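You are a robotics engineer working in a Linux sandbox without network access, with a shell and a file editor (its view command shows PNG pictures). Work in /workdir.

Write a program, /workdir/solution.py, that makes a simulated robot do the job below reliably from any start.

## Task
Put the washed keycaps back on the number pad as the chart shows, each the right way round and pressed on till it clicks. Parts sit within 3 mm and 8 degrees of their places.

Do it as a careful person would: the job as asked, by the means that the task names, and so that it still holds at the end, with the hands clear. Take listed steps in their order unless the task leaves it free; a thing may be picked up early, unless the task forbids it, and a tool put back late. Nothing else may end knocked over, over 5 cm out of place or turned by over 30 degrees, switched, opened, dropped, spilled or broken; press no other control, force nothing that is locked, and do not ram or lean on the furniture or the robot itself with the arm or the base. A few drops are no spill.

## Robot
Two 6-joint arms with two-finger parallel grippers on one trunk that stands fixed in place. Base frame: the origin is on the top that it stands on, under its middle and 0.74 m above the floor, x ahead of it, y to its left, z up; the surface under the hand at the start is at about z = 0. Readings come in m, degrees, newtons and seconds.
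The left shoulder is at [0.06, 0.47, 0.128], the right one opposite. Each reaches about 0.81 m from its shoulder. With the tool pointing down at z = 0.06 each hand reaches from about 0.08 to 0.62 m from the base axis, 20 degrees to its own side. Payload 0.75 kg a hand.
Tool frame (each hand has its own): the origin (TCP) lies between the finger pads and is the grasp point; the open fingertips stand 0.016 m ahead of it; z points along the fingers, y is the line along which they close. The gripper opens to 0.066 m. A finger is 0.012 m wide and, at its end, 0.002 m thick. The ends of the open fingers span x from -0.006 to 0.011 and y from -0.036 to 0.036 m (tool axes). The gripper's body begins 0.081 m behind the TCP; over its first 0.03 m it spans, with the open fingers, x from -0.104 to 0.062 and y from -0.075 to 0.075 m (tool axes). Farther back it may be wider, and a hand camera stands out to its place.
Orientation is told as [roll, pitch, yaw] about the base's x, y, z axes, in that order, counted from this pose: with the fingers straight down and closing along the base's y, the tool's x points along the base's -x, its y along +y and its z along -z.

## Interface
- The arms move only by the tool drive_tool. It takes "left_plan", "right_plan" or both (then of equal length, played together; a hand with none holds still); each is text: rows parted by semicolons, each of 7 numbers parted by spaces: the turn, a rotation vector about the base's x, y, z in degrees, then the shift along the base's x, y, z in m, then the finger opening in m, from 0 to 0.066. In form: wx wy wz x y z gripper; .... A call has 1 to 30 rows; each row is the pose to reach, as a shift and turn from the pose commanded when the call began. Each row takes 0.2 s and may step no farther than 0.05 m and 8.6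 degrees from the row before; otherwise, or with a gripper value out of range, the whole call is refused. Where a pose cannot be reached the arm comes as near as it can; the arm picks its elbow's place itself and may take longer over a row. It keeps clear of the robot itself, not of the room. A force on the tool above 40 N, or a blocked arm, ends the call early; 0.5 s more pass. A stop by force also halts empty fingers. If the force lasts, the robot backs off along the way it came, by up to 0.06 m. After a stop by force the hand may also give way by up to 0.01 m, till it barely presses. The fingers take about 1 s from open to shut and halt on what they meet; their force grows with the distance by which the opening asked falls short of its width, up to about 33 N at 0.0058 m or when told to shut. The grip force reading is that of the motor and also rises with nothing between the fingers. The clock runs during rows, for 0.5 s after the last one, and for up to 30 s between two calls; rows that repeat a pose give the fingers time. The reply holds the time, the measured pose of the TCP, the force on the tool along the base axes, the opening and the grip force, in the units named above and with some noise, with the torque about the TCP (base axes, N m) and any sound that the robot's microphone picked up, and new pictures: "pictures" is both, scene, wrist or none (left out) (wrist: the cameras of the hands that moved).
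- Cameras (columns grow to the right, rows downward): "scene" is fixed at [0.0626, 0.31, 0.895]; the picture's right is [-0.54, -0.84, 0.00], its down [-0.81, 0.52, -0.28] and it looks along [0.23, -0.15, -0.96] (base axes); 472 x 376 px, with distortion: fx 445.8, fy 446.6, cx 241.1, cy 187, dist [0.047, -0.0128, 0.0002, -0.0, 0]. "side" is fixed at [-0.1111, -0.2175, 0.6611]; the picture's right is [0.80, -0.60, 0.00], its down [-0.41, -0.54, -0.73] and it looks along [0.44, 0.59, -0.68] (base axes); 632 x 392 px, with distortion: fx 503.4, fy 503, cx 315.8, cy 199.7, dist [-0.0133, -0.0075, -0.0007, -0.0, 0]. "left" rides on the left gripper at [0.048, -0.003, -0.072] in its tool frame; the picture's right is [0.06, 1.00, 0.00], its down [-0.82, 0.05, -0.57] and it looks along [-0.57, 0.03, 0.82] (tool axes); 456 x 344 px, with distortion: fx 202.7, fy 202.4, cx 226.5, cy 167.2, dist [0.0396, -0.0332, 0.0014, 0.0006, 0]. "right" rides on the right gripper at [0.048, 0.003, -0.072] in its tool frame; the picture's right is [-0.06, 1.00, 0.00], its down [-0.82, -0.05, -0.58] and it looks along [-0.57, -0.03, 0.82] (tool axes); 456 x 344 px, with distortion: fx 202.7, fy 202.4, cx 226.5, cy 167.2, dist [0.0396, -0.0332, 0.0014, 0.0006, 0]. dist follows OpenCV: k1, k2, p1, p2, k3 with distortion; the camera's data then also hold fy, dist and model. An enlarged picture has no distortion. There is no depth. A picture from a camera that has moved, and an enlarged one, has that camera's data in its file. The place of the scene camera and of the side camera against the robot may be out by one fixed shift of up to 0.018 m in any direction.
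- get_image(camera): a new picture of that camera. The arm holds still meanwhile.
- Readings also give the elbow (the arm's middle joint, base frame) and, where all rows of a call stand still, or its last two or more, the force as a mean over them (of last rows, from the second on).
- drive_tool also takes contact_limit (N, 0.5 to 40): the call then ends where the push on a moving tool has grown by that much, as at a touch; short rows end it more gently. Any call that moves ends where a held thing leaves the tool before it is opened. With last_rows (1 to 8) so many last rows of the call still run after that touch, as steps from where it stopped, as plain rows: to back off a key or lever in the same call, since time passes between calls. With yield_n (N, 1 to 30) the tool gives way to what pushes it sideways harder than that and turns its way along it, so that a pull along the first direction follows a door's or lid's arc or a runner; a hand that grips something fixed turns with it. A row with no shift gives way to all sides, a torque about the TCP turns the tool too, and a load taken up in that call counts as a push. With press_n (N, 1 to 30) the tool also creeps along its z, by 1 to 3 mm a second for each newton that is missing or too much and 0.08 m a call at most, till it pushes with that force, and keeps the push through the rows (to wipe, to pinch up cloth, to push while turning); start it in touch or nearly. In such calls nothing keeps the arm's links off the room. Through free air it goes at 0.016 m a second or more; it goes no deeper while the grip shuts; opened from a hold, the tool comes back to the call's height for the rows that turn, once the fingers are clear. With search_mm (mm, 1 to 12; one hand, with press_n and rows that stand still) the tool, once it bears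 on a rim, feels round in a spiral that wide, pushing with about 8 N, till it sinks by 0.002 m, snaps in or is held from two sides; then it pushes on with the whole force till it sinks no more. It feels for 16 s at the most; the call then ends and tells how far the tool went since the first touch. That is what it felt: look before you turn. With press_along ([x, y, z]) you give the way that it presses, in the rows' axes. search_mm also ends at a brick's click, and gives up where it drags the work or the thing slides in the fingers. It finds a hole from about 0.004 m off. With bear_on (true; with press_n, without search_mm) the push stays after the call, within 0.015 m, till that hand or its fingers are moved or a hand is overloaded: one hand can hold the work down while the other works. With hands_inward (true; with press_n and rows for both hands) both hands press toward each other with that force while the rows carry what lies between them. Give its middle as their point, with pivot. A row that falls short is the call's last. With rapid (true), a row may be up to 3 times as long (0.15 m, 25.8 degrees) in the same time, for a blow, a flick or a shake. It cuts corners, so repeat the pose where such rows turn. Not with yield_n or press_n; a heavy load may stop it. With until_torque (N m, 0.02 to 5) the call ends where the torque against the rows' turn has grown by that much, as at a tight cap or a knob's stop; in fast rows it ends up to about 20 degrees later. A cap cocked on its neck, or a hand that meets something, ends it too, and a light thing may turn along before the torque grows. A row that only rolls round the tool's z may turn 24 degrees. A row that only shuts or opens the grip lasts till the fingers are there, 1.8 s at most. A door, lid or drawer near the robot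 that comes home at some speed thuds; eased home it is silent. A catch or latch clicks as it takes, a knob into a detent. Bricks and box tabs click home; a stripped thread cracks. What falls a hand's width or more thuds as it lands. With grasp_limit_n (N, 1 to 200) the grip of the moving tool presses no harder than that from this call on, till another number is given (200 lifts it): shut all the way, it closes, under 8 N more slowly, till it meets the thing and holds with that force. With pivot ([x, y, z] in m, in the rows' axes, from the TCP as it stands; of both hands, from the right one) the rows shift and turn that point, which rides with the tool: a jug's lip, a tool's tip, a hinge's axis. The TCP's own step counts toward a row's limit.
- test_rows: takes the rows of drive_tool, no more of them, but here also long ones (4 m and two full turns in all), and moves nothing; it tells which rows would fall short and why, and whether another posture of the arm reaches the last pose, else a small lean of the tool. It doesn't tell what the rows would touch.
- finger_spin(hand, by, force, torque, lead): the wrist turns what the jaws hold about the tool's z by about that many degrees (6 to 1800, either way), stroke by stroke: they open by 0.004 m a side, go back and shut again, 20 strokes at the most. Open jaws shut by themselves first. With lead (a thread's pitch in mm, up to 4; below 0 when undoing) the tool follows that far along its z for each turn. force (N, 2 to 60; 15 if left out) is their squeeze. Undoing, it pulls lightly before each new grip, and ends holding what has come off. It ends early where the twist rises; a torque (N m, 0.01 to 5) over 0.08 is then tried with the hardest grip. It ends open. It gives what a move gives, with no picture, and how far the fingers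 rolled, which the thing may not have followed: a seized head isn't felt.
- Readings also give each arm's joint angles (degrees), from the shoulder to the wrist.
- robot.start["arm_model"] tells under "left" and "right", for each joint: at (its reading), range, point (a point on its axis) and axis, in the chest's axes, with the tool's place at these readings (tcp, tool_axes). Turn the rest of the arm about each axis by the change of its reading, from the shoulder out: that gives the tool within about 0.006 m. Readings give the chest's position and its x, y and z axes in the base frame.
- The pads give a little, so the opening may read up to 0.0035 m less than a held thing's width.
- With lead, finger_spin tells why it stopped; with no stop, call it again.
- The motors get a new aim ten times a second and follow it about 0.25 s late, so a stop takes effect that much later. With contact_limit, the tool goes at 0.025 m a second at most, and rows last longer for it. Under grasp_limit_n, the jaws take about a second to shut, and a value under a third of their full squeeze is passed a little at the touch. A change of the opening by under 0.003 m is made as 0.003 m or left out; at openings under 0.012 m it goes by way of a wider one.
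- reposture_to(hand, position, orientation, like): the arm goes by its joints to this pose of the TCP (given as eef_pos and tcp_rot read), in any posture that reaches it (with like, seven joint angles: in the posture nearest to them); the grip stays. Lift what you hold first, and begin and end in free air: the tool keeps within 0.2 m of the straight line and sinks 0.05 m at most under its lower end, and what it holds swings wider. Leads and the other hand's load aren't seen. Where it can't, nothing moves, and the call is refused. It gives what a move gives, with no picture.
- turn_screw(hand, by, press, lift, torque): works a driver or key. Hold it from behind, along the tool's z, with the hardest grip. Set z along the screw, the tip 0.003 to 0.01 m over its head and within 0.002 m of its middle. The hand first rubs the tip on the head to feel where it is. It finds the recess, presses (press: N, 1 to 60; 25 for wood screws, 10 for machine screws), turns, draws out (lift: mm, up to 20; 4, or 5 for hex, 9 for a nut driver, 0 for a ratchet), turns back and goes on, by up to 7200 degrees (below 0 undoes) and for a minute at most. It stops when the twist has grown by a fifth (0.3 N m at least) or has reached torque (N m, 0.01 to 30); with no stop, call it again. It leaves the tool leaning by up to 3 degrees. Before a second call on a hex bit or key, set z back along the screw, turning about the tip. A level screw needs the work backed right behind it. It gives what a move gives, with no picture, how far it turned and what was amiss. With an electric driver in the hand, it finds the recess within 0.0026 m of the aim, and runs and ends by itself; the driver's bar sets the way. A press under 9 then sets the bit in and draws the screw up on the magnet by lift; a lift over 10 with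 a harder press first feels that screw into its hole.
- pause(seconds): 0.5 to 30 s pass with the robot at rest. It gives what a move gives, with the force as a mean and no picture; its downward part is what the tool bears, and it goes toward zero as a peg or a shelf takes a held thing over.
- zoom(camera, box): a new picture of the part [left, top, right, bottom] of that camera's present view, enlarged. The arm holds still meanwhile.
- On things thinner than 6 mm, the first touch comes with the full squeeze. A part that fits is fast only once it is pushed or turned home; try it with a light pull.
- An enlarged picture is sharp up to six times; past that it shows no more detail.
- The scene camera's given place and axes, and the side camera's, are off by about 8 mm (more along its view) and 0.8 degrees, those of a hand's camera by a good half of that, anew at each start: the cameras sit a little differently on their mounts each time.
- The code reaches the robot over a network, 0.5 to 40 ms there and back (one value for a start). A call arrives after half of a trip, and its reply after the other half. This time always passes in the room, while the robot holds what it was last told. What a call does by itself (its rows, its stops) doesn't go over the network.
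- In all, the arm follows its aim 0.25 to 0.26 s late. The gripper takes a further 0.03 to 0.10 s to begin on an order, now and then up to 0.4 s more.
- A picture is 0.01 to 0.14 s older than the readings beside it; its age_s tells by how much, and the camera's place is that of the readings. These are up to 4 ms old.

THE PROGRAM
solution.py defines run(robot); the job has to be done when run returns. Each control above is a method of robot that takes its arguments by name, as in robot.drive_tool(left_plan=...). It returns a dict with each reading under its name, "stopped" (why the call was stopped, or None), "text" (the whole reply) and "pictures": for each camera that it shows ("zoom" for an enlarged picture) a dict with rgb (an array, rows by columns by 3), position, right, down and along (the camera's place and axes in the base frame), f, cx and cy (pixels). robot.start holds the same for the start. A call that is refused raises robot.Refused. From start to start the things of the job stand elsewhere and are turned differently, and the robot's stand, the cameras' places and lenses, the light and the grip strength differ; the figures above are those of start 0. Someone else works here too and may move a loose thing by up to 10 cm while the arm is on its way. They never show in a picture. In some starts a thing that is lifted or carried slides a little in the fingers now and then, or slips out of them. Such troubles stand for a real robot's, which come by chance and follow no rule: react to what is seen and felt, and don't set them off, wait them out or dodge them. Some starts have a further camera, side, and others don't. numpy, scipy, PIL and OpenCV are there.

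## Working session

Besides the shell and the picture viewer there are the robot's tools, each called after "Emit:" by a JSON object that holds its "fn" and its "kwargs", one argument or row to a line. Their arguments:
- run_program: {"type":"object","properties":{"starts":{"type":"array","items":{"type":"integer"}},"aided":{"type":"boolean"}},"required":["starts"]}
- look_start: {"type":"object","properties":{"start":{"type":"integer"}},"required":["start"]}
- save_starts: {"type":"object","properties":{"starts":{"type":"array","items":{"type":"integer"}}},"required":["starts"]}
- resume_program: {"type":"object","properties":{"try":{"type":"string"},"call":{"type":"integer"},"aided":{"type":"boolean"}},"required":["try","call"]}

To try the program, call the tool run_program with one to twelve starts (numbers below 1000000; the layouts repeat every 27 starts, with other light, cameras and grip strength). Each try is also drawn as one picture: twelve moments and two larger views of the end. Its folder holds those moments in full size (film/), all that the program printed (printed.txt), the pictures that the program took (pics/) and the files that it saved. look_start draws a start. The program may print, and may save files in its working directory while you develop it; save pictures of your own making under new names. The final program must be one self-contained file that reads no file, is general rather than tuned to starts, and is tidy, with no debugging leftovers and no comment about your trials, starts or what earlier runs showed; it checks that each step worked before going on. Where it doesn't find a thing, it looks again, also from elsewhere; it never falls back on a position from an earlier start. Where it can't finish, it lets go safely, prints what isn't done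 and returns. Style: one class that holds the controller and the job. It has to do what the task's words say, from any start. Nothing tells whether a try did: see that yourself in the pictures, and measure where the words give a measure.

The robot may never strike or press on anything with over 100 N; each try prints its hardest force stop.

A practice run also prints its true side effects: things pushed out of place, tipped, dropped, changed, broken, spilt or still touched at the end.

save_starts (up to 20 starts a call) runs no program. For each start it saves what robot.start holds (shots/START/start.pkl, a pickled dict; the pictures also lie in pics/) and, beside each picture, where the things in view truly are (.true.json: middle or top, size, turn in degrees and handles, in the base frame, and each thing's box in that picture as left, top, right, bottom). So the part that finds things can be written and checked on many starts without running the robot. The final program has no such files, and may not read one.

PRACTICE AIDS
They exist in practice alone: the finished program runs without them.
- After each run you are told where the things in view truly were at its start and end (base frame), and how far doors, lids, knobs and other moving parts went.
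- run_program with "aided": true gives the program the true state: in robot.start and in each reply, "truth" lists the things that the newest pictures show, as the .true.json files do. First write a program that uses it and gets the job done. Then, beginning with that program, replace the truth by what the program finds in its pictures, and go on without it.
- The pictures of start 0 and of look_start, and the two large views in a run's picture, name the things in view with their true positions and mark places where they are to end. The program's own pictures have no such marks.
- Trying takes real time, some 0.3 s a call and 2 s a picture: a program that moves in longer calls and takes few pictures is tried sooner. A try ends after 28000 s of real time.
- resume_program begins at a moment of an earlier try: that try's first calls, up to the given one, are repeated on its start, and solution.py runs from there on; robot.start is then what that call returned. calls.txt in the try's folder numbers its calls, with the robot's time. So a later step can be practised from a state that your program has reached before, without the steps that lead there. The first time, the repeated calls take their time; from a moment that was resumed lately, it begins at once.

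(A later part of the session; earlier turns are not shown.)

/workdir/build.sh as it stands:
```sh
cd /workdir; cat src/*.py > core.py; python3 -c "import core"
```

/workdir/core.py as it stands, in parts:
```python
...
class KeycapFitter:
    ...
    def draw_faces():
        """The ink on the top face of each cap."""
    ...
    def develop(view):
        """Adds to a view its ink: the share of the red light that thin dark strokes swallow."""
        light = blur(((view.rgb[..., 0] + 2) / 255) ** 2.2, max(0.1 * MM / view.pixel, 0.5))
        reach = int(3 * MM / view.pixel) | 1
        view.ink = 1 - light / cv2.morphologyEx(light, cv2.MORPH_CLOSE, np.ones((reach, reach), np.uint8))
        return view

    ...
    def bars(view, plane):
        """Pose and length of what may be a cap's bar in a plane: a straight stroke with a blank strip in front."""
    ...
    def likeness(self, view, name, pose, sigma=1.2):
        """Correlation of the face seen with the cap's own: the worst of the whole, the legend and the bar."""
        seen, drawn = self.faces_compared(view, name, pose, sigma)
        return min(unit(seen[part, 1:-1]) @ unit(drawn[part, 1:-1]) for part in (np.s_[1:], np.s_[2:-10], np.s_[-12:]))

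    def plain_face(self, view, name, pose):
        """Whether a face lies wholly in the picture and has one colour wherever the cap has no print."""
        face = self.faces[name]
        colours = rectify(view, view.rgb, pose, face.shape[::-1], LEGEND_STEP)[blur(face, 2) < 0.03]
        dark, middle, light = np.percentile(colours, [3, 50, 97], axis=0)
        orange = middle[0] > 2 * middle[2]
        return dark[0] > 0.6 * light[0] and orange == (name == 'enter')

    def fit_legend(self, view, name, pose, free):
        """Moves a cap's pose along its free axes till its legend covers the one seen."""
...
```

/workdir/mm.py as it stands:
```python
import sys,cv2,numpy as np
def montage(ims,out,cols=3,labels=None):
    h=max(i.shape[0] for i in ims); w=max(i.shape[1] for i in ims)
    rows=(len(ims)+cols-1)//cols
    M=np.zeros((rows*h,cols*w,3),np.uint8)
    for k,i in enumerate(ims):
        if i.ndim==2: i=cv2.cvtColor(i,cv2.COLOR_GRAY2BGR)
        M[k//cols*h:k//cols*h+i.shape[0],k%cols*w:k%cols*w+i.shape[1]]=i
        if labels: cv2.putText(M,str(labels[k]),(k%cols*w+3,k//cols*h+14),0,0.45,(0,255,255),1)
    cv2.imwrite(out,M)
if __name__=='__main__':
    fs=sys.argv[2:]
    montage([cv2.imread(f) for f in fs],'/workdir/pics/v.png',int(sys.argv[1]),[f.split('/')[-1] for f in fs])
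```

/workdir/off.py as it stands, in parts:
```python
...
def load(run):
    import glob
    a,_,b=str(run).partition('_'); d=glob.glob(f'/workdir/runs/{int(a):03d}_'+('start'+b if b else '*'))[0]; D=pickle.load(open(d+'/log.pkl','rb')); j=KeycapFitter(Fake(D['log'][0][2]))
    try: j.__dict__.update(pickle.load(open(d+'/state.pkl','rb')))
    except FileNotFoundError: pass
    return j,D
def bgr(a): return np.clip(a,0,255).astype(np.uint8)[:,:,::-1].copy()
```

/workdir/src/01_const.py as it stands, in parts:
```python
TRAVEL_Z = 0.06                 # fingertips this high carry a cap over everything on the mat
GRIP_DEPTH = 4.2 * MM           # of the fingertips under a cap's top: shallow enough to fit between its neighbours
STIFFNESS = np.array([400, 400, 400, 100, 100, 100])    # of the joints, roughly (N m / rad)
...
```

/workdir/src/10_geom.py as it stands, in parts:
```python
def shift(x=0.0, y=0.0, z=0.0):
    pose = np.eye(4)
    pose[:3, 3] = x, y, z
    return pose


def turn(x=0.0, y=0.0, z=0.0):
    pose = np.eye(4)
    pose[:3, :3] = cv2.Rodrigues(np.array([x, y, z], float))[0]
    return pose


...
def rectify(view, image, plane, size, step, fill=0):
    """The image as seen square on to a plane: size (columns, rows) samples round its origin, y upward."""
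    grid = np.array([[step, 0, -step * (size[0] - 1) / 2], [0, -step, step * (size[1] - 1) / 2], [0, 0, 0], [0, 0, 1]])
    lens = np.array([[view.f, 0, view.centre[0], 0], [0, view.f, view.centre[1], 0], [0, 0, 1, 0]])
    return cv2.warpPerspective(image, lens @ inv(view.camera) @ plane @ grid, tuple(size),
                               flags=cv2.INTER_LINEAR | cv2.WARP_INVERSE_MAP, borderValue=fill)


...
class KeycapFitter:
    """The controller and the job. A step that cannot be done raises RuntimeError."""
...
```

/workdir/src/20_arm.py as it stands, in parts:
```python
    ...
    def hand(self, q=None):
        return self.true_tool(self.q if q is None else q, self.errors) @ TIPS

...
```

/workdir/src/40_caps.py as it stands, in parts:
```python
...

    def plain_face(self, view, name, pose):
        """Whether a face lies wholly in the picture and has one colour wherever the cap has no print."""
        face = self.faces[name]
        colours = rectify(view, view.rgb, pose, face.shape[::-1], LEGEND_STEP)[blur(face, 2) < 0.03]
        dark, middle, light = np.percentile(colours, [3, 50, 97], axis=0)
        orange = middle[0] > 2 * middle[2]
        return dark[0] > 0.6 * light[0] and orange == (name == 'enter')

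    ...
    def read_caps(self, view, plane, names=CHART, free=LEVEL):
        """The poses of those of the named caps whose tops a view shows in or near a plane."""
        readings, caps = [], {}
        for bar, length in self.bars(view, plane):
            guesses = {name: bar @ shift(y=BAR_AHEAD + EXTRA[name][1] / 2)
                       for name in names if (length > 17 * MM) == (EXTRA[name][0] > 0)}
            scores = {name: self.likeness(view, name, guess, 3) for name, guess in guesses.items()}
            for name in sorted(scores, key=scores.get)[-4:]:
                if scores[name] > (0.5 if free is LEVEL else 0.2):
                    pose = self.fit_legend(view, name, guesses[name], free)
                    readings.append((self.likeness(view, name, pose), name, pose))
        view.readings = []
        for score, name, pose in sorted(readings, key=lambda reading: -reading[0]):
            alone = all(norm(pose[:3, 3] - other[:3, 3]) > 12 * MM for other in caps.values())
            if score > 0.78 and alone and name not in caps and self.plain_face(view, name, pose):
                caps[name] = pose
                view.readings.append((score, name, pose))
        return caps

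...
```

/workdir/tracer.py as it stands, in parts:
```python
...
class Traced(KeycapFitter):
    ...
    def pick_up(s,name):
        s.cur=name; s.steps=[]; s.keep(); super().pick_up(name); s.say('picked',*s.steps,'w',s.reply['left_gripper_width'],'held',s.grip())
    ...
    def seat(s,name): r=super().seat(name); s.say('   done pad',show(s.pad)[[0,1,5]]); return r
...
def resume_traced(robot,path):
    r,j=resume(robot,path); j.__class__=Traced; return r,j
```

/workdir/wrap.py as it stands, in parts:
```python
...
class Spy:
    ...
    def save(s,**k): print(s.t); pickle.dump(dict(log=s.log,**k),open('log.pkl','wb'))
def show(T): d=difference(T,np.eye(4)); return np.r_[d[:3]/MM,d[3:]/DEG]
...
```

```bash
cd /workdir && cat src/50_job.py src/99_tail.py; cat solution.py tracer.py wrap.py vv.py
```

```text
    # ------------------------------------------------------------------ picking up

    def on_stem(self, name, height=RIM_Z):
        return self.pad @ shift(*SITES[name]) @ shift(z=height)

    @staticmethod
    def backed_off(hand, height):
        """The hand drawn back along its fingers till it is at a height."""
        return hand @ shift(z=(height - hand[2, 3]) / hand[2, 2])

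    @staticmethod
    def width_across(name, grip):
        """Width of a cap's foot along the line on which the fingers close."""
        return CAP_WIDTH + EXTRA[name] @ np.abs(grip[:2, 1])

    def finger_room(self, name, hand, opening):
        """Least distance of the open fingers from the pad and the other loose caps."""
        fingers = carry(hand, [[x * (5 * MM + 0.2 * back), y * (opening / 2 + 1.5 * MM + 0.35 * back), -back]
                               for x in (-1, 0, 1) for y in (-1, 1) for back in np.array([0, 5, 12, 25]) * MM])
        blocks = [(pose, (CAP_WIDTH + EXTRA[other]) / 2) for other, pose in self.loose.items() if other != name]
        blocks += [(self.on_stem(other, SEAT_Z), (CAP_WIDTH + EXTRA[other]) / 2) for other in self.seated]
        return min(box_distance(fingers, *block) for block in blocks + [(self.pad @ PAD_TOP, PAD_HALF)])

    def awkwardness(self, hand, height):
        """How ill a pose of the hand and the way down to it suit the arm: 0 at best, infinite if they are not possible."""
        postures = [self.joints_for(pose) for pose in (hand, self.backed_off(hand, height))]
        if any(q is None for q in postures):
            return np.inf
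        room = min(map(self.clearance, postures))
        stretch = max(0, 50 * DEG - postures[0][2]) / (8 * DEG)
        return max(0, 15 * MM - room) / (3 * MM) + stretch if room > -3 * MM else np.inf

    def grips(self, name):
        """The ways to take a cap, as poses of the hand in its frame, the best first."""
        cap, rated = self.loose[name], []
        for side, lean in itertools.product((0, 90, 180, 270), (0, 10, -10, 20, -20, 30, -30, 40, -40)):
            depth = GRIP_DEPTH - 0.25 * FINGER_END * abs(np.sin(lean * DEG))
            grip = turn(z=side * DEG) @ shift(z=-depth) @ turn(y=lean * DEG) @ DOWN
            width = self.width_across(name, grip)
            cost = self.awkwardness(cap @ grip, TRAVEL_Z)
            if cost < np.inf:
                cost += min(self.awkwardness(self.on_stem(name) @ grip, PAD_VIEW_Z), 10)
                cost += max(0, 3 * MM - self.finger_room(name, cap @ grip, width + 8 * MM)) / MM
                swing = abs(self.joints_for(cap @ grip)[5] - self.q[5])
                rated.append((cost + abs(lean) / 10 + swing / np.pi + width / PITCH, grip))
        return [grip for _, grip in sorted(rated, key=lambda entry: entry[0])]

    def hover(self, hand, height):
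        """Goes to stand over a pose of the hand, if the arm can get there and go on down to it."""
        above, below = self.joints_for(self.backed_off(hand, height)), self.joints_for(hand @ shift(z=6 * MM))
        return above is not None and below is not None and self.travel(above, [below])

    def still_there(self, name, span):
        """Looks at a loose cap from where the hand is, and tells whether it lies as it was last seen."""
        before = self.loose.pop(name)
        self.note_caps(self.snap(before[:3, 3], span))
        moved = difference(self.loose[name], before) if name in self.loose else np.ones(6)
        return norm(moved[:3]) < 8 * MM and norm(moved[3:]) < 10 * DEG

    def reach_for(self, name):
        """Brings the open fingers just over a cap. Returns the grip to take, or None if the cap has been moved."""
        for grip in self.grips(name):
            self.opening = self.width_across(name, grip) + 8 * MM
            if self.hover(self.loose[name] @ grip, TRAVEL_Z):
                break
        else:
            raise RuntimeError('the arm cannot get at it')
        if not self.still_there(name, 0.07):
            return None
        self.move_to(shift(z=12 * MM) @ self.loose[name] @ grip)
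        return grip if self.still_there(name, 0.045) else None

    def pick_up(self, name):
        place = self.hand()[:3, 3]
        for _ in range(4):
            self.find([name], place)
            place = self.loose[name][:3, 3]
            grip = self.reach_for(name)
            if grip is not None:
                break
            self.rise()
        else:
            raise RuntimeError('it does not stay where it is seen')
        goal = self.loose[name] @ grip
        self.lower(goal, 4 * MM, 0.8)
        for _ in range(3):
            if self.lower(goal, 0)[2] < 0.6 * MM:
                break
        self.set_opening(0)
        self.held = inv(self.hand()) @ self.loose.pop(name)
        self.held[1, 3] = 0
        self.check_grip(name)
        self.rise()

    def check_grip(self, name):
        if abs(self.width_across(name, inv(self.held)) - 3.5 * MM - self.reply['left_gripper_width']) > 3.5 * MM:
            raise RuntimeError('it is not between the fingers')

    def measure_held(self, name):
        """Sees how the cap sits in the fingers."""
        self.check_grip(name)
        expected = self.hand() @ self.held
        view = self.snap(expected[:3, 3], 0.028 + EXTRA[name].max())
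        caps = self.read_caps(view, expected, [name], ANY_WAY)
        if name not in caps:
            raise RuntimeError('it is not seen in the fingers')
        self.held = inv(self.hand()) @ caps[name]

    def rise(self, height=TRAVEL_Z):
        """Lifts the hand clear: straight up at first, then back along its fingers."""
        hand = self.hand()
        if hand[2, 3] < height - 12 * MM:
            lifted = shift(z=12 * MM) @ hand
            path = [self.solve(self.hand, pose, self.q) for pose in (lifted, self.backed_off(lifted, height))]
            self.glide([q for q in path if q is not None], 0.02)

    # ------------------------------------------------------------------ seating

    def bring_to_stem(self, name):
        """Carries the held cap to just over its stem. Tells whether that can be done with it held as it is."""
        for _ in range(3):
            if not self.hover(self.on_stem(name) @ inv(self.held), PAD_VIEW_Z):
                return False
            before = self.on_stem(name, STEM_Z)
            keys = self.track_pad(self.snap(before[:3, 3] + 0.018 * self.hand()[:3, 0], 0.065))
            if keys and norm(difference(self.on_stem(name, STEM_Z), before)[:3]) < 8 * MM:
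                break
            self.look_at_pad()
        else:
            raise RuntimeError('its switch is not made out')
        self.move_to(self.on_stem(name, RIM_Z + 14 * MM) @ inv(self.held))
        self.measure_held(name)
        return True

    def slip_on(self, name):
        """Lowers the held cap till the stem is in its socket, and tells whether it is."""
        goal = self.on_stem(name) @ inv(self.held)
        self.lower(goal, 7 * MM, 0.9)
        for gap in (2.8, 1.6, 0.8):
            if norm(self.lower(goal, gap * MM)[:2]) < 0.9 * MM:
                break
        miss = self.lower(goal, -2.4 * MM, 0.5)
        for _ in range(5):
            if miss[2] < -1.2 * MM:
                return True
            miss = self.lower(goal, miss[2] + (-1 if self.push() < 5 else 0.5) * MM)
        return False

    def push(self):
        return self.reply.get('left_mean force', self.reply['left_ft_force'])[2]

    def press(self):
        """Presses straight down, harder and harder till the cap clicks, and eases off again."""
        rest = self.aim
        yielding = -self.jacobian(self.q, carry(self.tool(self.q), TIPS[:3, 3]))[2] / STIFFNESS
        for force in (22, 27, 31, 31):
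            if not self.clicked:
                self.nudge(yielding * np.clip(force - self.push(), 0, 20), 3)
        self.nudge(rest - self.aim)

    def let_go(self, height):
        self.set_opening(self.reply['left_gripper_width'] + 3.2 * MM)
        self.held = None
        self.rise(height)

    def seat(self, name):
        """Sets the held cap on its stem and presses it home."""
        self.clicked = False
        for _ in range(3):
            if not self.bring_to_stem(name):
                return
            if self.slip_on(name):
                self.press()
            if self.clicked:
                self.seated.add(name)
                self.let_go(PAD_VIEW_Z)
                self.track_pad(self.snap(self.on_stem(name, SEAT_Z)[:3, 3] + 0.012 * self.hand()[:3, 0], 0.065))
                return
            self.rise(PAD_VIEW_Z)

    def find(self, names, near):
        for attempt in range(3):
            self.survey(names, near, attempt)
        if not set(names) <= set(self.loose):
            raise RuntimeError('it is nowhere to be seen')


def run(robot):
    KeycapFitter(robot).run()
import sys; sys.path.insert(0,'/workdir')
from tracer import *
def run(robot):
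    r=Spy(robot); j=Traced(r)
    try:
        j.park_right_arm(); j.calibrate(); j.find(CHART,j.pad[:3,3]); j.say('found')
        for n in ['five','eight','two','four','six','seven','nine','one','three','zero','dot','enter','plus','num','slash','star','minus']:
            try: j.pick_up(n); j.seat(n)
            except RuntimeError: traceback.print_exc(); break
    finally: r.save(V=j.V)
from wrap import *
import traceback
class Traced(KeycapFitter):
    V=[]; cur=''
    def say(s,*a): print('#%d %.0fs'%(len(s.robot.log)-1,s.reply['time']),s.cur,*a,flush=True)
    def snap(s,*a,**k):
        v=super().snap(*a,**k); s.robot.log[-1][2].pop('pictures',None)
        s.V.append((f'#{len(s.robot.log)-1} {s.cur} '+sys._getframe(1).f_code.co_name,SimpleNamespace(**{**vars(v),'rgb':v.rgb.astype(np.uint8),'ink':None}))); return v
    def lower(s,goal,gap,*a):
        m=super().lower(goal,gap,*a); s.steps.append('%.1f:(%.1f %.1f %.1f)%.0fN'%(gap/MM,*m/MM,s.push())); return m
    def pick_up(s,name):
        s.cur=name; s.steps=[]; s.keep(); super().pick_up(name); s.say('picked',*s.steps,'w',s.reply['left_gripper_width'],'held',s.grip())
    def grip(s):
        g=inv(s.held); k=round(yaw_of(g@DOWN)/np.pi*2); return show(turn(z=-k*np.pi/2)@g@DOWN).round(1),k
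    def measure_held(s,name): super().measure_held(name); s.say('   held',s.grip(),'pad',show(s.pad)[[0,1,5]])
    def slip_on(s,name):
        s.steps=[]; r=super().slip_on(name); s.say('   slip',r,*s.steps); return r
    def nudge(s,*a):
        super().nudge(*a)
        if sys._getframe(1).f_code.co_name=='press': s.steps.append('%.1f%s'%((s.hand()@s.held)[2,3]/MM,np.round(s.reply['left_mean force']).astype(int)))
    def press(s): s.steps=[]; super().press(); s.say('   press',s.clicked,*s.steps)
    def seat(s,name): r=super().seat(name); s.say('   done pad',show(s.pad)[[0,1,5]]); return r
    def keep(s): pickle.dump({k:v for k,v in state(s).items() if k not in('faces',)},open(f'state{len(s.robot.log)-1}.pkl','wb'))
def resume_traced(robot,path):
    r,j=resume(robot,path); j.__class__=Traced; return r,j
import sys,time,pickle; sys.path.insert(0,'/workdir')
from core import *
import core
np.set_printoptions(suppress=True,linewidth=200,precision=2)
class Spy:
    def __init__(s,r): s.r=r; s.start=r.start; s.Refused=r.Refused; s.log=[('start',{},r.start)]; s.t={}; s.base=set(r.start)
    def __getattr__(s,n):
        def f(**k):
            t=time.time(); x=getattr(s.r,n)(**k); a=s.t.setdefault(n,[0,0]); a[0]+=1; a[1]+=time.time()-t
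            s.log.append((n,k,x))
            ex={a:b for a,b in x.items() if a not in s.base and 'allow' not in a and 'mean' not in a and a!='truth' and b!='snap'}
            if n not in('zoom','test_rows') and (ex or x['stopped']): print('   #%d'%(len(s.log)-1),x.get('time'),x['stopped'],ex)
            return x
        return f
    def save(s,**k): print(s.t); pickle.dump(dict(log=s.log,**k),open('log.pkl','wb'))
def show(T): d=difference(T,np.eye(4)); return np.r_[d[:3]/MM,d[3:]/DEG]
def state(j): return {k:v for k,v in j.__dict__.items() if k!='robot'}
def truth(j): return {t['name'].replace(' keycap',''):t for t in j.reply.get('truth',[])}
def resume(robot,path):
    r=Spy(robot); j=KeycapFitter.__new__(KeycapFitter); j.__dict__.update(pickle.load(open(path,'rb'))); j.robot=r
    j.faces=j.draw_faces(); r.base|=set(j.reply)
    return r,j
import sys
from off import *
import glob
a,_,b=sys.argv[1].partition('_'); d=glob.glob(f'/workdir/runs/{int(a):03d}_'+('start'+b if b else '*'))[0]
D=pickle.load(open(d+'/log.pkl','rb'))
V=D['V']; lab=[v[0] if isinstance(v,tuple) else i for i,v in enumerate(V)]; V=[v[1] if isinstance(v,tuple) else v for v in V]
cols=int(sys.argv[2]) if len(sys.argv)>2 else 3
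s=float(sys.argv[3]) if len(sys.argv)>3 else 1
sl=eval('slice(%s)'%sys.argv[4]) if len(sys.argv)>4 else slice(None)
montage([cv2.resize(bgr(v.rgb),None,fx=s,fy=s,interpolation=cv2.INTER_AREA) for v in V[sl]],'pics/v.png',cols,lab[sl])
```

```bash
cd /workdir && sed -i 's/^GRIP_DEPTH = /PAD_VIEW_Z = 0.085              # from this height the camera sees a switch and its neighbours past the held cap\nGRIP_DEPTH = /' src/01_const.py && sh build.sh && cat > solution.py <<'E'
import sys; sys.path.insert(0,'/workdir')
from tracer import *
def run(robot):
    r,j=resume_traced(robot,'/workdir/runs/016_start1/state95.pkl')
    try:
        for n in ['five','eight','two','four','six','seven','nine','one','three','zero','dot','enter','plus','num','slash','star','minus'][:6]:
            try: j.pick_up(n); j.seat(n)
            except RuntimeError: traceback.print_exc(); break
    finally: r.save(V=j.V)
E
cat off.py
```

```text
from wrap import *
from mm import montage
class Fake:
    class Refused(Exception): pass
    def __init__(s,st): s.start=st
def load(run):
    import glob
    a,_,b=str(run).partition('_'); d=glob.glob(f'/workdir/runs/{int(a):03d}_'+('start'+b if b else '*'))[0]; D=pickle.load(open(d+'/log.pkl','rb')); j=KeycapFitter(Fake(D['log'][0][2]))
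    try: j.__dict__.update(pickle.load(open(d+'/state.pkl','rb')))
    except FileNotFoundError: pass
    return j,D
def bgr(a): return np.clip(a,0,255).astype(np.uint8)[:,:,::-1].copy()
```

Emit:
{"fn": "resume_program", "kwargs": {
  "try": "016_start1",
  "call": 95,
  "aided": true
}}

```text
start 1: the program ran to its end; ended at 95 s after 14 calls; force stops 0; side effects: wj key five is still touched; picture: runs/017_start1/film.png
truly, at the start (base frame, m): number pad middle [0.305, 0.25, 0.011], turned -90.0 degrees; num keycap middle [0.106, 0.35, 0.006], turned 83.0 degrees; slash keycap middle [0.316, 0.352, 0.006], turned -143.0 degrees; star keycap middle [0.267, 0.133, 0.006], turned -124.0 degrees; minus keycap middle [0.169, 0.231, 0.006], turned -86.0 degrees; seven keycap middle [0.184, 0.171, 0.006], turned 46.0 degrees; eight keycap middle [0.199, 0.27, 0.006], turned -110.0 degrees; nine keycap middle [0.144, 0.278, 0.006], turned -114.0 degrees; plus keycap middle [0.449, 0.233, 0.006], turned 57.0 degrees; four keycap middle [0.243, 0.422, 0.006], turned 80.0 degrees; five keycap middle [0.369, 0.083, 0.006], turned 143.0 degrees; six keycap middle [0.321, 0.141, 0.006], turned 97.0 degrees; one keycap middle [0.268, 0.355, 0.006], turned -62.0 degrees; two keycap middle [0.096, 0.138, 0.006], turned -164.0 degrees; three keycap middle [0.284, 0.177, 0.006], turned 12.0 degrees; enter keycap middle [0.409, 0.33, 0.006], turned -161.0 degrees
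truly, at the end (base frame, m): number pad middle [0.305, 0.25, 0.011], turned -90.0 degrees; num keycap middle [0.106, 0.35, 0.006], turned 83.0 degrees; slash keycap middle [0.316, 0.352, 0.006], turned -143.0 degrees; star keycap middle [0.267, 0.133, 0.006], turned -124.0 degrees; minus keycap middle [0.169, 0.231, 0.006], turned -86.0 degrees; seven keycap middle [0.184, 0.171, 0.006], turned 46.0 degrees; eight keycap middle [0.199, 0.27, 0.006], turned -110.0 degrees; nine keycap middle [0.144, 0.278, 0.006], turned -114.0 degrees; plus keycap middle [0.449, 0.233, 0.006], turned 57.0 degrees; four keycap middle [0.243, 0.422, 0.006], turned 80.0 degrees; five keycap middle [0.299, 0.26, 0.048], turned -89.0 degrees; six keycap middle [0.321, 0.141, 0.006], turned 97.0 degrees; one keycap middle [0.268, 0.355, 0.006], turned -62.0 degrees; two keycap middle [0.096, 0.138, 0.006], turned -164.0 degrees; three keycap middle [0.284, 0.177, 0.006], turned 12.0 degrees; enter keycap middle [0.409, 0.33, 0.006], turned -161.0 degrees
#9 89s five picked 4.0:(-0.2 -0.4 3.9)2N 0.0:(-0.2 0.1 0.2)1N w 0.0141 held (array([ 0.2, -0. , -4.3, -0.1, -0.2,  0.1]), -2)
Traceback (most recent call last):
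  File "solution.py", line 7, in run
    try: j.pick_up(n); j.seat(n)
                       ~~~~~~^^^
  File "/workdir/tracer.py", line 22, in seat
    def seat(s,name): r=super().seat(name); s.say('   done pad',show(s.pad)[[0,1,5]]); return r
                        ~~~~~~~~~~~~^^^^^^
  File "/workdir/core.py", line 917, in seat
    if not self.bring_to_stem(name):
           ~~~~~~~~~~~~~~~~~~^^^^^^
  File "/workdir/core.py", line 879, in bring_to_stem
    self.measure_held(name)
    ~~~~~~~~~~~~~~~~~^^^^^^
  File "/workdir/tracer.py", line 15, in measure_held
    def measure_held(s,name): super().measure_held(name); s.say('   held',s.grip(),'pad',show(s.pad)[[0,1,5]])
                              ~~~~~~~~~~~~~~~~~~~~^^^^^^
  File "/workdir/core.py", line 853, in measure_held
    raise RuntimeError('it is not seen in the fingers')
RuntimeError: it is not seen in the fingers
{'test_rows': [2, 1.0269372463226318], 'drive_tool': [8, 15.420146226882935], 'zoom': [4, 3.7553861141204834]}
```

```bash
cd /workdir && python3 vv.py 17 2 1
```

```text
(no output)
```

View /workdir/pics/v.png

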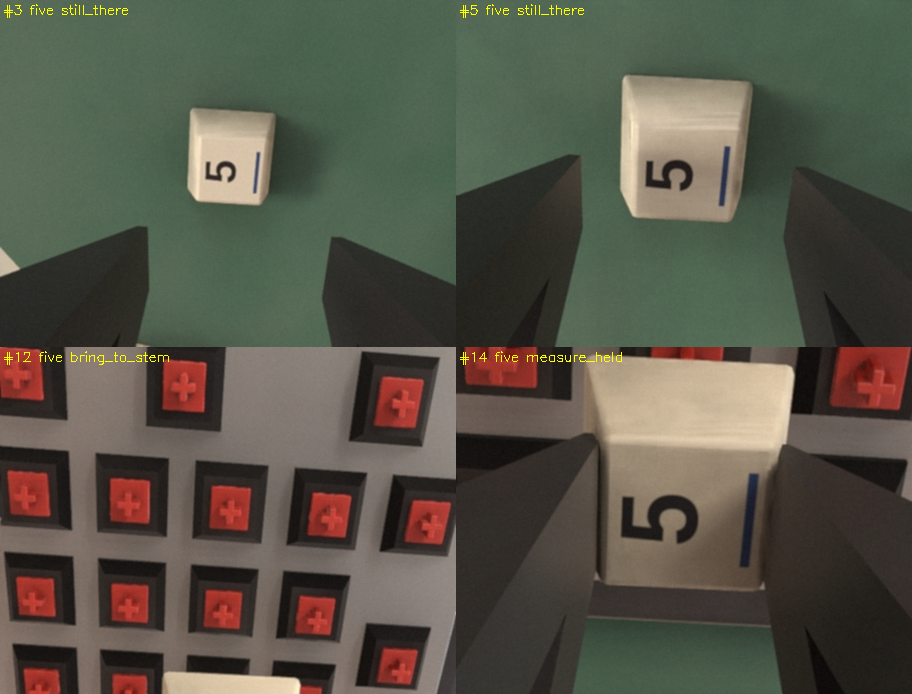

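```bash
cd /workdir && cat > d1.py <<'E'
from off import *
D=pickle.load(open('runs/017_start1/log.pkl','rb'))
j=KeycapFitter.__new__(KeycapFitter); j.__dict__.update(pickle.load(open('runs/017_start1/state0.pkl','rb'))); j.faces=j.draw_faces()
v=D['V'][-1][1]; v.rgb=v.rgb.astype(np.float32); j.develop(v)
print(v.pixel)
held=inv(turn(z=np.pi)@shift(z=-4.3*MM)@DOWN)
exp=j.hand(v.q)@held
for b,l in j.bars(v,exp):
    g=b@shift(y=BAR_AHEAD); p=j.fit_legend(v,'five',g,ANY_WAY)
    print(show(inv(exp)@b),l,j.likeness(v,'five',g,3),j.likeness(v,'five',p),j.plain_face(v,'five',p),show(inv(exp)@p))
p=j.fit_legend(v,'five',exp,ANY_WAY);print(j.likeness(v,'five',p),j.plain_face(v,'five',p),show(inv(exp)@p))
a=rectify(v,v.rgb,p,(48,50),LEGEND_STEP); b=rectify(v,v.ink,p,(48,50),LEGEND_STEP)
im=np.hstack([bgr(a),bgr(np.dstack([b*255]*3)),bgr(np.dstack([j.faces['five']*255]*3))])
im=cv2.resize(im,None,fx=6,fy=6,interpolation=cv2.INTER_NEAREST)
cv2.imwrite('pics/v.png',im)
E
python3 d1.py
```

```text
8.143252895649681e-05
[  5.9  -13.25   0.     0.     0.    88.93] 0.007604493092913776 -0.020823672 0.08336688 False [ -0.75 -14.77   1.06 -22.55  14.02  94.2 ]
[  0.24  -5.49   0.    -0.    -0.   179.89] 0.008196905683133478 -0.25924486 0.24988818 False [ -2.99 -12.41  -3.12   5.13  46.61 173.27]
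[ 10.25 -12.55   0.     0.     0.   -90.69] 0.008862007933096565 -0.28095615 -0.07921481 False [ 16.46 -10.44   6.5    9.09 -34.16 -80.15]
[ 14.07  -3.23   0.    -0.     0.   -88.85] 0.007395406140367612 -0.16438483 -0.04420783 False [ 19.43  -2.79   1.13  22.76   4.1  -90.14]
[ 0.34 -5.32  0.    0.    0.    0.44] 0.008190939455015464 0.9726593 0.9942265 False [ 0.47 -0.19  0.48 -0.07 -0.98  0.36]
[ 14.02   4.46  -0.    -0.     0.   -89.78] 0.007137847015336631 -0.14612079 -0.056297496 False [ 18.2    4.49  -3.29 -18.15 -10.09 -82.39]
[ 5.99 13.98  0.    0.   -0.   90.1 ] 0.007893008276092713 -0.09666726 0.027927043 False [  0.08  15.37   5.09   5.09 -11.21  86.98]
[ 10.35  13.67   0.    -0.    -0.   -90.59] 0.008219436150210552 -0.29751182 -0.11585549 False [ 18.74  13.9    4.11   9.02  28.07 -77.77]
[ -12.84  -12.67    0.      0.      0.   -162.14] 0.007314752214629579 0.10010746 0.37355435 False [ -12.72  -17.3    -1.75  -18.56  -42.75 -131.78]
[-13.19 -13.03   0.     0.    -0.    31.47] 0.008195663159649709 -0.30697134 -0.15268628 False [-16.01  -8.56   1.35  13.07 -16.72  22.59]
[   5.48  -13.3     0.      0.      0.   -111.5 ] 0.007590193711657938 0.22719584 0.44926962 False [  9.23 -15.75  -2.56  24.97   5.12 -98.03]
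[   0.32    6.66    0.     -0.      0.   -179.1 ] 0.010879452292826289 0.46659842 0.53324187 False [ -2.33   2.64  -4.52  41.8  -52.81 156.73]
[-0.2   6.87  0.    0.    0.    1.  ] 0.010948898651983445 -0.23116785 0.251162 False [  1.86  11.79   6.2   -7.04 -29.71  -7.77]
[-13.77  10.53   0.     0.    -0.   -10.8 ] 0.008286521091152878 0.23225856 0.2714988 False [-13.25  15.73   0.45   2.72   0.25 -14.13]
[-13.71  10.51  -0.    -0.     0.   161.32] 0.009591977017234646 -0.32769215 0.3462797 False [-17.83   6.08  -1.52 -39.39  -2.51 165.7 ]
[   1.28   -7.3    -0.     -0.      0.   -178.2 ] 0.0064028629530249286 -0.19360681 0.40345812 False [   4.69  -11.81    1.37   37.91    2.2  -161.49]
[ 0.22 -7.15  0.   -0.    0.    0.46] 0.010703189519828763 -0.07782742 0.99422616 False [ 0.47 -0.19  0.47 -0.08 -0.98  0.36]
0.9942192 False [ 0.47 -0.19  0.47 -0.07 -0.96  0.36]
```

View /workdir/pics/v.png

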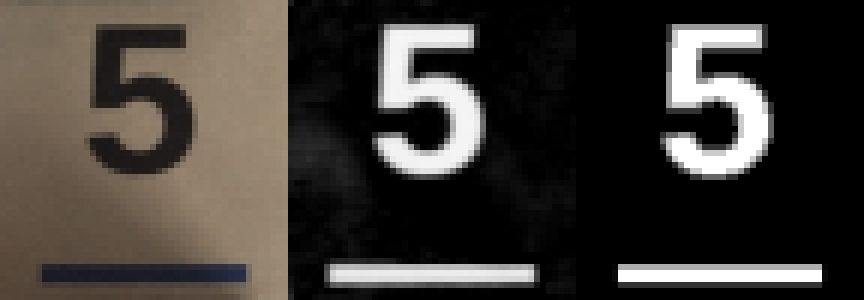

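```bash
cd /workdir && python3 - <<'E'
p='src/40_caps.py'; s=open(p).read()
s=s.replace('''    def plain_face(self, view, name, pose):
        """Whether a face lies wholly in the picture and has one colour wherever the cap has no print."""''','''    def plain_face(self, view, name, pose, shadow):
        """Whether a face lies wholly in the picture and has one colour, but for a shadow, wherever it has no print."""''')
s=s.replace("dark[0] > 0.6 * light[0]","dark[0] > shadow * light[0]")
s=s.replace("self.plain_face(view, name, pose):\n                caps","self.plain_face(view, name, pose, 0.25 if score > 0.9 else 0.6):\n                caps")
open(p,'w').write(s)
E
sh build.sh; cat ev1.py; python3 ev1.py | tail -20
```

```text
from off import *
ims=[];lab=[]; tot=np.zeros(3,int); S=[];F=[]
for run in sys.argv[1:]:
  j,D=load(run); t0=time.time(); V=D['V'][:-2]; R=[j.read_caps(j.develop(v),shift(z=CAP_HEIGHT)) for v in V]; dt=(time.time()-t0)/len(V)
  best={}
  for v in V:
    for s,n,p in v.readings:
        if s>best.get(n,(0,))[0]: best[n]=(s,p)
  print(run,round(dt,2),'s/tile; bars',sum(len(list(j.bars(v,shift(z=CAP_HEIGHT)))) for v in V),'weak',{n:round(float(best.get(n,(0,))[0]),2) for n in CHART if best.get(n,(0,))[0]<.93})
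  for v,r in zip(V,R):
    for s,n,p in v.readings: (S if norm(p[:3,3]-best[n][1][:3,3])<4*MM else F).append((round(float(s),2),n))
    for s,n,p in v.readings:
        if s>.75 and norm(p[:3,3]-best[n][1][:3,3])>4*MM:
            c=tuple(map(float,project(v,p[:3,3]))); ims+=[cv2.resize(cv2.getRectSubPix(x,(100,100),c),None,fx=2,fy=2) for x in(bgr(v.rgb),np.clip(v.ink*300,0,255).astype(np.uint8))]; lab+=['F'+run+n,'%.2f %.0f'%(s,norm(p[:3,3]-best[n][1][:3,3])/MM)]
    for n,(s,P) in best.items():
        h=7*MM+EXTRA[n]/2; px=project(v,carry(P,[[a*h[0],b*h[1],0] for a in(-1,1) for b in(-1,1)]))
        if (px>0).all() and (px<[456,346]).all():
            tot[0]+=1
            if n in r: tot[1]+=1
            else:
                c=tuple(map(float,px.mean(0))); st=v.ink/3
                ims+=[cv2.resize(cv2.getRectSubPix(x,(100,100),c),None,fx=2,fy=2) for x in(bgr(v.rgb),np.clip(st*900,0,255).astype(np.uint8))]; lab+=[run+n,'']
print(tot,'lowest true',sorted(S)[:25],'highest false',sorted(F)[-10:])
if ims: montage(ims[:48],'pics/v.png',8,lab)
[0 0 0] lowest true [] highest false []
```

Emit:
{"fn": "resume_program", "kwargs": {
  "try": "016_start1",
  "call": 95,
  "aided": true
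}}

```text
start 1: the program crashed; ended at 102 s after 19 calls; force stops 0; side effects: wj key five is still touched; picture: runs/018_start1/film.png
truly, at the start (base frame, m): number pad middle [0.305, 0.25, 0.011], turned -90.0 degrees; num keycap middle [0.106, 0.35, 0.006], turned 83.0 degrees; slash keycap middle [0.316, 0.352, 0.006], turned -143.0 degrees; star keycap middle [0.267, 0.133, 0.006], turned -124.0 degrees; minus keycap middle [0.169, 0.231, 0.006], turned -86.0 degrees; seven keycap middle [0.184, 0.171, 0.006], turned 46.0 degrees; eight keycap middle [0.199, 0.27, 0.006], turned -110.0 degrees; nine keycap middle [0.144, 0.278, 0.006], turned -114.0 degrees; plus keycap middle [0.449, 0.233, 0.006], turned 57.0 degrees; four keycap middle [0.243, 0.422, 0.006], turned 80.0 degrees; five keycap middle [0.369, 0.083, 0.006], turned 143.0 degrees; six keycap middle [0.321, 0.141, 0.006], turned 97.0 degrees; one keycap middle [0.268, 0.355, 0.006], turned -62.0 degrees; two keycap middle [0.096, 0.138, 0.006], turned -164.0 degrees; three keycap middle [0.284, 0.177, 0.006], turned 12.0 degrees; enter keycap middle [0.409, 0.33, 0.006], turned -161.0 degrees
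truly, at the end (base frame, m): number pad middle [0.305, 0.25, 0.011], turned -90.0 degrees; num keycap middle [0.106, 0.35, 0.006], turned 83.0 degrees; slash keycap middle [0.316, 0.352, 0.006], turned -143.0 degrees; star keycap middle [0.267, 0.133, 0.006], turned -124.0 degrees; minus keycap middle [0.169, 0.231, 0.006], turned -86.0 degrees; seven keycap middle [0.184, 0.171, 0.006], turned 46.0 degrees; eight keycap middle [0.199, 0.27, 0.006], turned -110.0 degrees; nine keycap middle [0.144, 0.278, 0.006], turned -114.0 degrees; plus keycap middle [0.449, 0.233, 0.006], turned 57.0 degrees; four keycap middle [0.243, 0.422, 0.006], turned 80.0 degrees; five keycap middle [0.299, 0.26, 0.029], turned -89.0 degrees; six keycap middle [0.321, 0.141, 0.006], turned 97.0 degrees; one keycap middle [0.268, 0.355, 0.006], turned -62.0 degrees; two keycap middle [0.096, 0.138, 0.006], turned -164.0 degrees; three keycap middle [0.284, 0.177, 0.006], turned 12.0 degrees; enter keycap middle [0.409, 0.33, 0.006], turned -161.0 degrees
#10 90s five picked 4.0:(-0.9 0.2 2.8)2N 0.0:(-0.5 -0.4 0.9)1N 0.0:(-0.1 -0.1 0.2)1N w 0.0141 held (array([-0.1, -0. , -4.2, -0. , -0. , -0. ]), 2)
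#15 96s five    held (array([ 0.2, -0.2, -4.7,  0.1, -0.6, -0. ]), 2) pad [299.34 249.96 -89.88]
#18 100s five    slip True 7.0:(-0.3 0.8 6.6)1N 2.8:(0.3 0.5 2.6)1N -2.4:(0.2 -0.0 -2.5)2N
{'test_rows': [2, 1.1207268238067627], 'drive_tool': [13, 18.513603448867798], 'zoom': [4, 3.6852588653564453]}
Traceback (most recent call last):
  File "solution.py", line 7, in run
    try: j.pick_up(n); j.seat(n)
                       ~~~~~~^^^
  File "/workdir/tracer.py", line 22, in seat
    def seat(s,name): r=super().seat(name); s.say('   done pad',show(s.pad)[[0,1,5]]); return r
                        ~~~~~~~~~~~~^^^^^^
  File "/workdir/core.py", line 920, in seat
    self.press()
    ~~~~~~~~~~^^
  File "/workdir/tracer.py", line 21, in press
    def press(s): s.steps=[]; super().press(); s.say('   press',s.clicked,*s.steps)
                              ~~~~~~~~~~~~~^^
  File "/workdir/core.py", line 905, in press
    self.nudge(yielding * np.clip(force - self.push(), 0, 20), 3)
    ~~~~~~~~~~^^^^^^^^^^^^^^^^^^^^^^^^^^^^^^^^^^^^^^^^^^^^^^^^^^^
  File "/workdir/tracer.py", line 20, in nudge
    if sys._getframe(1).f_code.co_name=='press': s.steps.append('%.1f%s'%((s.hand()@s.held)[2,3]/MM,np.round(s.reply['left_mean force']).astype(int)))
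                                                                                                             ~~~~~~~^^^^^^^^^^^^^^^^^^^
KeyError: 'left_mean force'
```

```bash
cd /workdir && sed -i "s/s.reply\['left_mean force'\]/s.reply['left_ft_force']/" tracer.py; python3 ev1.py 15_0 15_1 15_2 15_3 | tail -20
```

```text
15_0 0.17 s/tile; bars 1140 weak {'minus': 0.89, 'two': 0.92}
15_1 0.11 s/tile; bars 1064 weak {}
15_2 0.11 s/tile; bars 1066 weak {}
15_3 0.13 s/tile; bars 1182 weak {'two': 0.92}
[148 147   0] lowest true [(0.84, 'minus'), (0.88, 'dot'), (0.88, 'minus'), (0.89, 'minus'), (0.9, 'enter'), (0.91, 'two'), (0.91, 'two'), (0.92, 'dot'), (0.92, 'minus'), (0.92, 'nine'), (0.92, 'nine'), (0.92, 'seven'), (0.92, 'two'), (0.92, 'two'), (0.92, 'two'), (0.92, 'two'), (0.93, 'dot'), (0.93, 'enter'), (0.93, 'enter'), (0.93, 'nine'), (0.93, 'num'), (0.93, 'seven'), (0.94, 'dot'), (0.94, 'dot'), (0.94, 'enter')] highest false []
```

Emit:
{"fn": "resume_program", "kwargs": {
  "try": "016_start1",
  "call": 95,
  "aided": true
}}

```text
start 1: the program ran to its end; ended at 257 s after 146 calls; force stops 0; side effects: none; picture: runs/019_start1/film.png
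truly, at the start (base frame, m): number pad middle [0.305, 0.25, 0.011], turned -90.0 degrees; num keycap middle [0.106, 0.35, 0.006], turned 83.0 degrees; slash keycap middle [0.316, 0.352, 0.006], turned -143.0 degrees; star keycap middle [0.267, 0.133, 0.006], turned -124.0 degrees; minus keycap middle [0.169, 0.231, 0.006], turned -86.0 degrees; seven keycap middle [0.184, 0.171, 0.006], turned 46.0 degrees; eight keycap middle [0.199, 0.27, 0.006], turned -110.0 degrees; nine keycap middle [0.144, 0.278, 0.006], turned -114.0 degrees; plus keycap middle [0.449, 0.233, 0.006], turned 57.0 degrees; four keycap middle [0.243, 0.422, 0.006], turned 80.0 degrees; five keycap middle [0.369, 0.083, 0.006], turned 143.0 degrees; six keycap middle [0.321, 0.141, 0.006], turned 97.0 degrees; one keycap middle [0.268, 0.355, 0.006], turned -62.0 degrees; two keycap middle [0.096, 0.138, 0.006], turned -164.0 degrees; three keycap middle [0.284, 0.177, 0.006], turned 12.0 degrees; enter keycap middle [0.409, 0.33, 0.006], turned -161.0 degrees
truly, at the end (base frame, m): number pad middle [0.301, 0.253, 0.011], turned -89.0 degrees; num keycap middle [0.106, 0.35, 0.006], turned 83.0 degrees; slash keycap middle [0.316, 0.352, 0.006], turned -143.0 degrees; star keycap middle [0.267, 0.133, 0.006], turned -124.0 degrees; minus keycap middle [0.169, 0.231, 0.006], turned -86.0 degrees; seven keycap middle [0.313, 0.281, 0.029], turned -89.0 degrees; eight keycap middle [0.314, 0.262, 0.029], turned -88.0 degrees; nine keycap middle [0.144, 0.278, 0.006], turned -114.0 degrees; plus keycap middle [0.449, 0.233, 0.006], turned 57.0 degrees; four keycap middle [0.294, 0.281, 0.029], turned -89.0 degrees; five keycap middle [0.295, 0.262, 0.029], turned -88.0 degrees; six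 keycap middle [0.295, 0.243, 0.029], turned -89.0 degrees; one keycap middle [0.268, 0.355, 0.006], turned -62.0 degrees; two keycap middle [0.276, 0.262, 0.029], turned -89.0 degrees; three keycap middle [0.284, 0.177, 0.006], turned 12.0 degrees; enter keycap middle [0.409, 0.33, 0.006], turned -161.0 degrees
116s eight picked 4.0:(0.0 0.1 4.2)2N 0.0:(0.2 0.2 -0.0)1N w 0.0141 held (array([  0.5,  -0. ,  -4. ,  -0.1, -20.2,   0.3]), -2)
#37 120s eight    held (array([  0.3,  -0. ,  -3.7,   0.2, -20.4,   1.8]), -2) pad [299.11 249.91 -89.81]
#42 126s eight    slip True 7.0:(-0.3 2.6 7.6)2N 2.8:(0.4 1.7 3.3)0N 1.6:(0.5 1.3 1.9)2N 0.8:(0.8 -0.4 -0.6)0N -2.4:(0.4 -0.9 -1.8)1N
#44 129s eight    press True 34.3[ 2 -2 16] 34.7[-1  1 -2]
#47 132s eight    done pad [296.61 251.51 -89.15]
#56 144s two picked 4.0:(0.6 0.4 4.2)1N 0.0:(0.4 1.1 -0.1)2N w 0.0143 held (array([  0.8,   0. ,  -4.6,   0.1, -10.2,   0.1]), -2)
#61 149s two    held (array([  0.8,  -0.1,  -5.1,   1.3, -10.7,   1.2]), -2) pad [296.63 251.27 -89.23]
#67 156s two    slip True 7.0:(0.8 2.0 6.2)2N 2.8:(0.4 1.4 2.7)2N 1.6:(0.5 1.2 2.0)0N 0.8:(0.5 0.8 0.7)1N -2.4:(0.2 -1.8 -1.1)1N -2.1:(0.1 -1.2 -2.6)7N
#70 160s two    press True 35.3[ 1 -1 14] 34.2[ 2 -4 20] 34.6[1 0 2]
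#73 163s two    done pad [295.96 250.48 -88.59]
#83 174s four picked 4.0:(-0.1 0.7 3.7)2N 0.0:(-0.2 1.8 -0.4)1N w 0.0143 held (array([  2. ,   0. ,  -3.1,   0. , -40. ,  -0.2]), 0)
#88 183s four    held (array([  2. ,  -0.1,  -2.9,   0.4, -40.3,   0.7]), 0) pad [296.02 251.18 -88.91]
#92 188s four    slip True 7.0:(-0.3 -1.4 7.8)1N 2.8:(0.7 0.1 1.8)0N -2.4:(0.6 -0.0 -1.2)2N -2.2:(0.0 -0.5 -2.2)2N
#94 190s four    press True 33.9[ 2 -3 12] 34.3[ 0 -1  1]
#97 193s four    done pad [296.21 251.1  -88.87]
#106 206s six picked 4.0:(0.0 -0.7 4.2)1N 0.0:(-0.2 -0.7 -0.2)1N w 0.0141 held (array([ 0.7, -0. , -4.9, -0.1, -0. , -0.4]), 1)
#111 213s six    held (array([ 1. , -0.2, -5.2,  0.3, -0.6, -0. ]), 1) pad [296.06 251.06 -88.52]
#116 219s six    slip True 7.0:(-0.5 0.8 8.0)0N 2.8:(-1.1 -0.1 2.5)1N 1.6:(-0.9 0.9 1.2)0N 0.8:(-0.5 0.6 1.0)1N -2.4:(0.2 -0.2 -1.9)2N
#119 223s six    press True 35.2[ 1 -1 14] 34.3[ 4 -3 23] 34.7[ 2 -1  4]
#122 227s six    done pad [295.84 252.52 -88.89]
#131 238s seven picked 4.0:(0.3 0.2 4.3)0N 0.0:(0.0 0.6 0.1)1N w 0.0141 held (array([-0.5,  0. , -4.5,  0.1, -0.1,  0. ]), -1)
#136 244s seven    held (array([-0.2, -0.2, -4.6,  0.4, -0.1, -0.4]), -1) pad [295.76 252.17 -88.85]
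#139 248s seven    slip True 7.0:(-0.1 1.5 6.9)1N 2.8:(-0.0 0.2 3.5)2N -2.4:(-0.2 0.2 -2.1)2N
#143 253s seven    press True 34.9[ 4 -3 15] 34.8[ 6 -4 19] 33.7[ 5 -4 25] 34.2[ 0 -2  2]
#146 257s seven    done pad [295.49 252.16 -88.91]
{'test_rows': [13, 6.364445924758911], 'drive_tool': [103, 158.38904905319214], 'zoom': [30, 25.63581919670105]}
```

```bash
cd /workdir && head -12 runs/019_start1/printed.txt; ls runs/019_start1 runs/019_start1/film; python3 vv.py 19 5 0.7
```

```text
#10 90s five picked 4.0:(-0.1 0.1 3.1)2N 0.0:(0.1 -0.0 0.7)1N 0.0:(0.1 0.2 -0.3)1N w 0.0145 held (array([-1.1,  0. , -5.5, -0.1,  0.3, -0.3]), 2)
#15 96s five    held (array([-0.9, -0.2, -5.9, -0.5,  0. , -0. ]), 2) pad [299.36 249.77 -89.87]
#18 100s five    slip True 7.0:(0.0 0.9 5.9)1N 2.8:(0.1 0.2 4.2)1N -2.4:(-0.2 0.5 -2.7)1N
#20 103s five    press True 33.9[ 4 -3 13] 34.1[0 0 1]
#23 106s five    done pad [299.23 250.34 -89.73]
#32 116s eight picked 4.0:(0.0 0.1 4.2)2N 0.0:(0.2 0.2 -0.0)1N w 0.0141 held (array([  0.5,  -0. ,  -4. ,  -0.1, -20.2,   0.3]), -2)
#37 120s eight    held (array([  0.3,  -0. ,  -3.7,   0.2, -20.4,   1.8]), -2) pad [299.11 249.91 -89.81]
#42 126s eight    slip True 7.0:(-0.3 2.6 7.6)2N 2.8:(0.4 1.7 3.3)0N 1.6:(0.5 1.3 1.9)2N 0.8:(0.8 -0.4 -0.6)0N -2.4:(0.4 -0.9 -1.8)1N
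#44 129s eight    press True 34.3[ 2 -2 16] 34.7[-1  1 -2]
#47 132s eight    done pad [296.61 251.51 -89.15]
#56 144s two picked 4.0:(0.6 0.4 4.2)1N 0.0:(0.4 1.1 -0.1)2N w 0.0143 held (array([  0.8,   0. ,  -4.6,   0.1, -10.2,   0.1]), -2)
#61 149s two    held (array([  0.8,  -0.1,  -5.1,   1.3, -10.7,   1.2]), -2) pad [296.63 251.27 -89.23]
runs/019_start1:
calls.txt
film
film.png
log.pkl
pics
printed.txt
solution.py
state0.pkl
state122.pkl
state23.pkl
state47.pkl
state73.pkl
state97.pkl

runs/019_start1/film:
00_78s.png
01_90s.png
02_102s.png
03_116s.png
04_130s.png
05_147s.png
06_155s.png
07_174s.png
08_194s.png
09_217s.png
10_242s.png
11_257s.png
```

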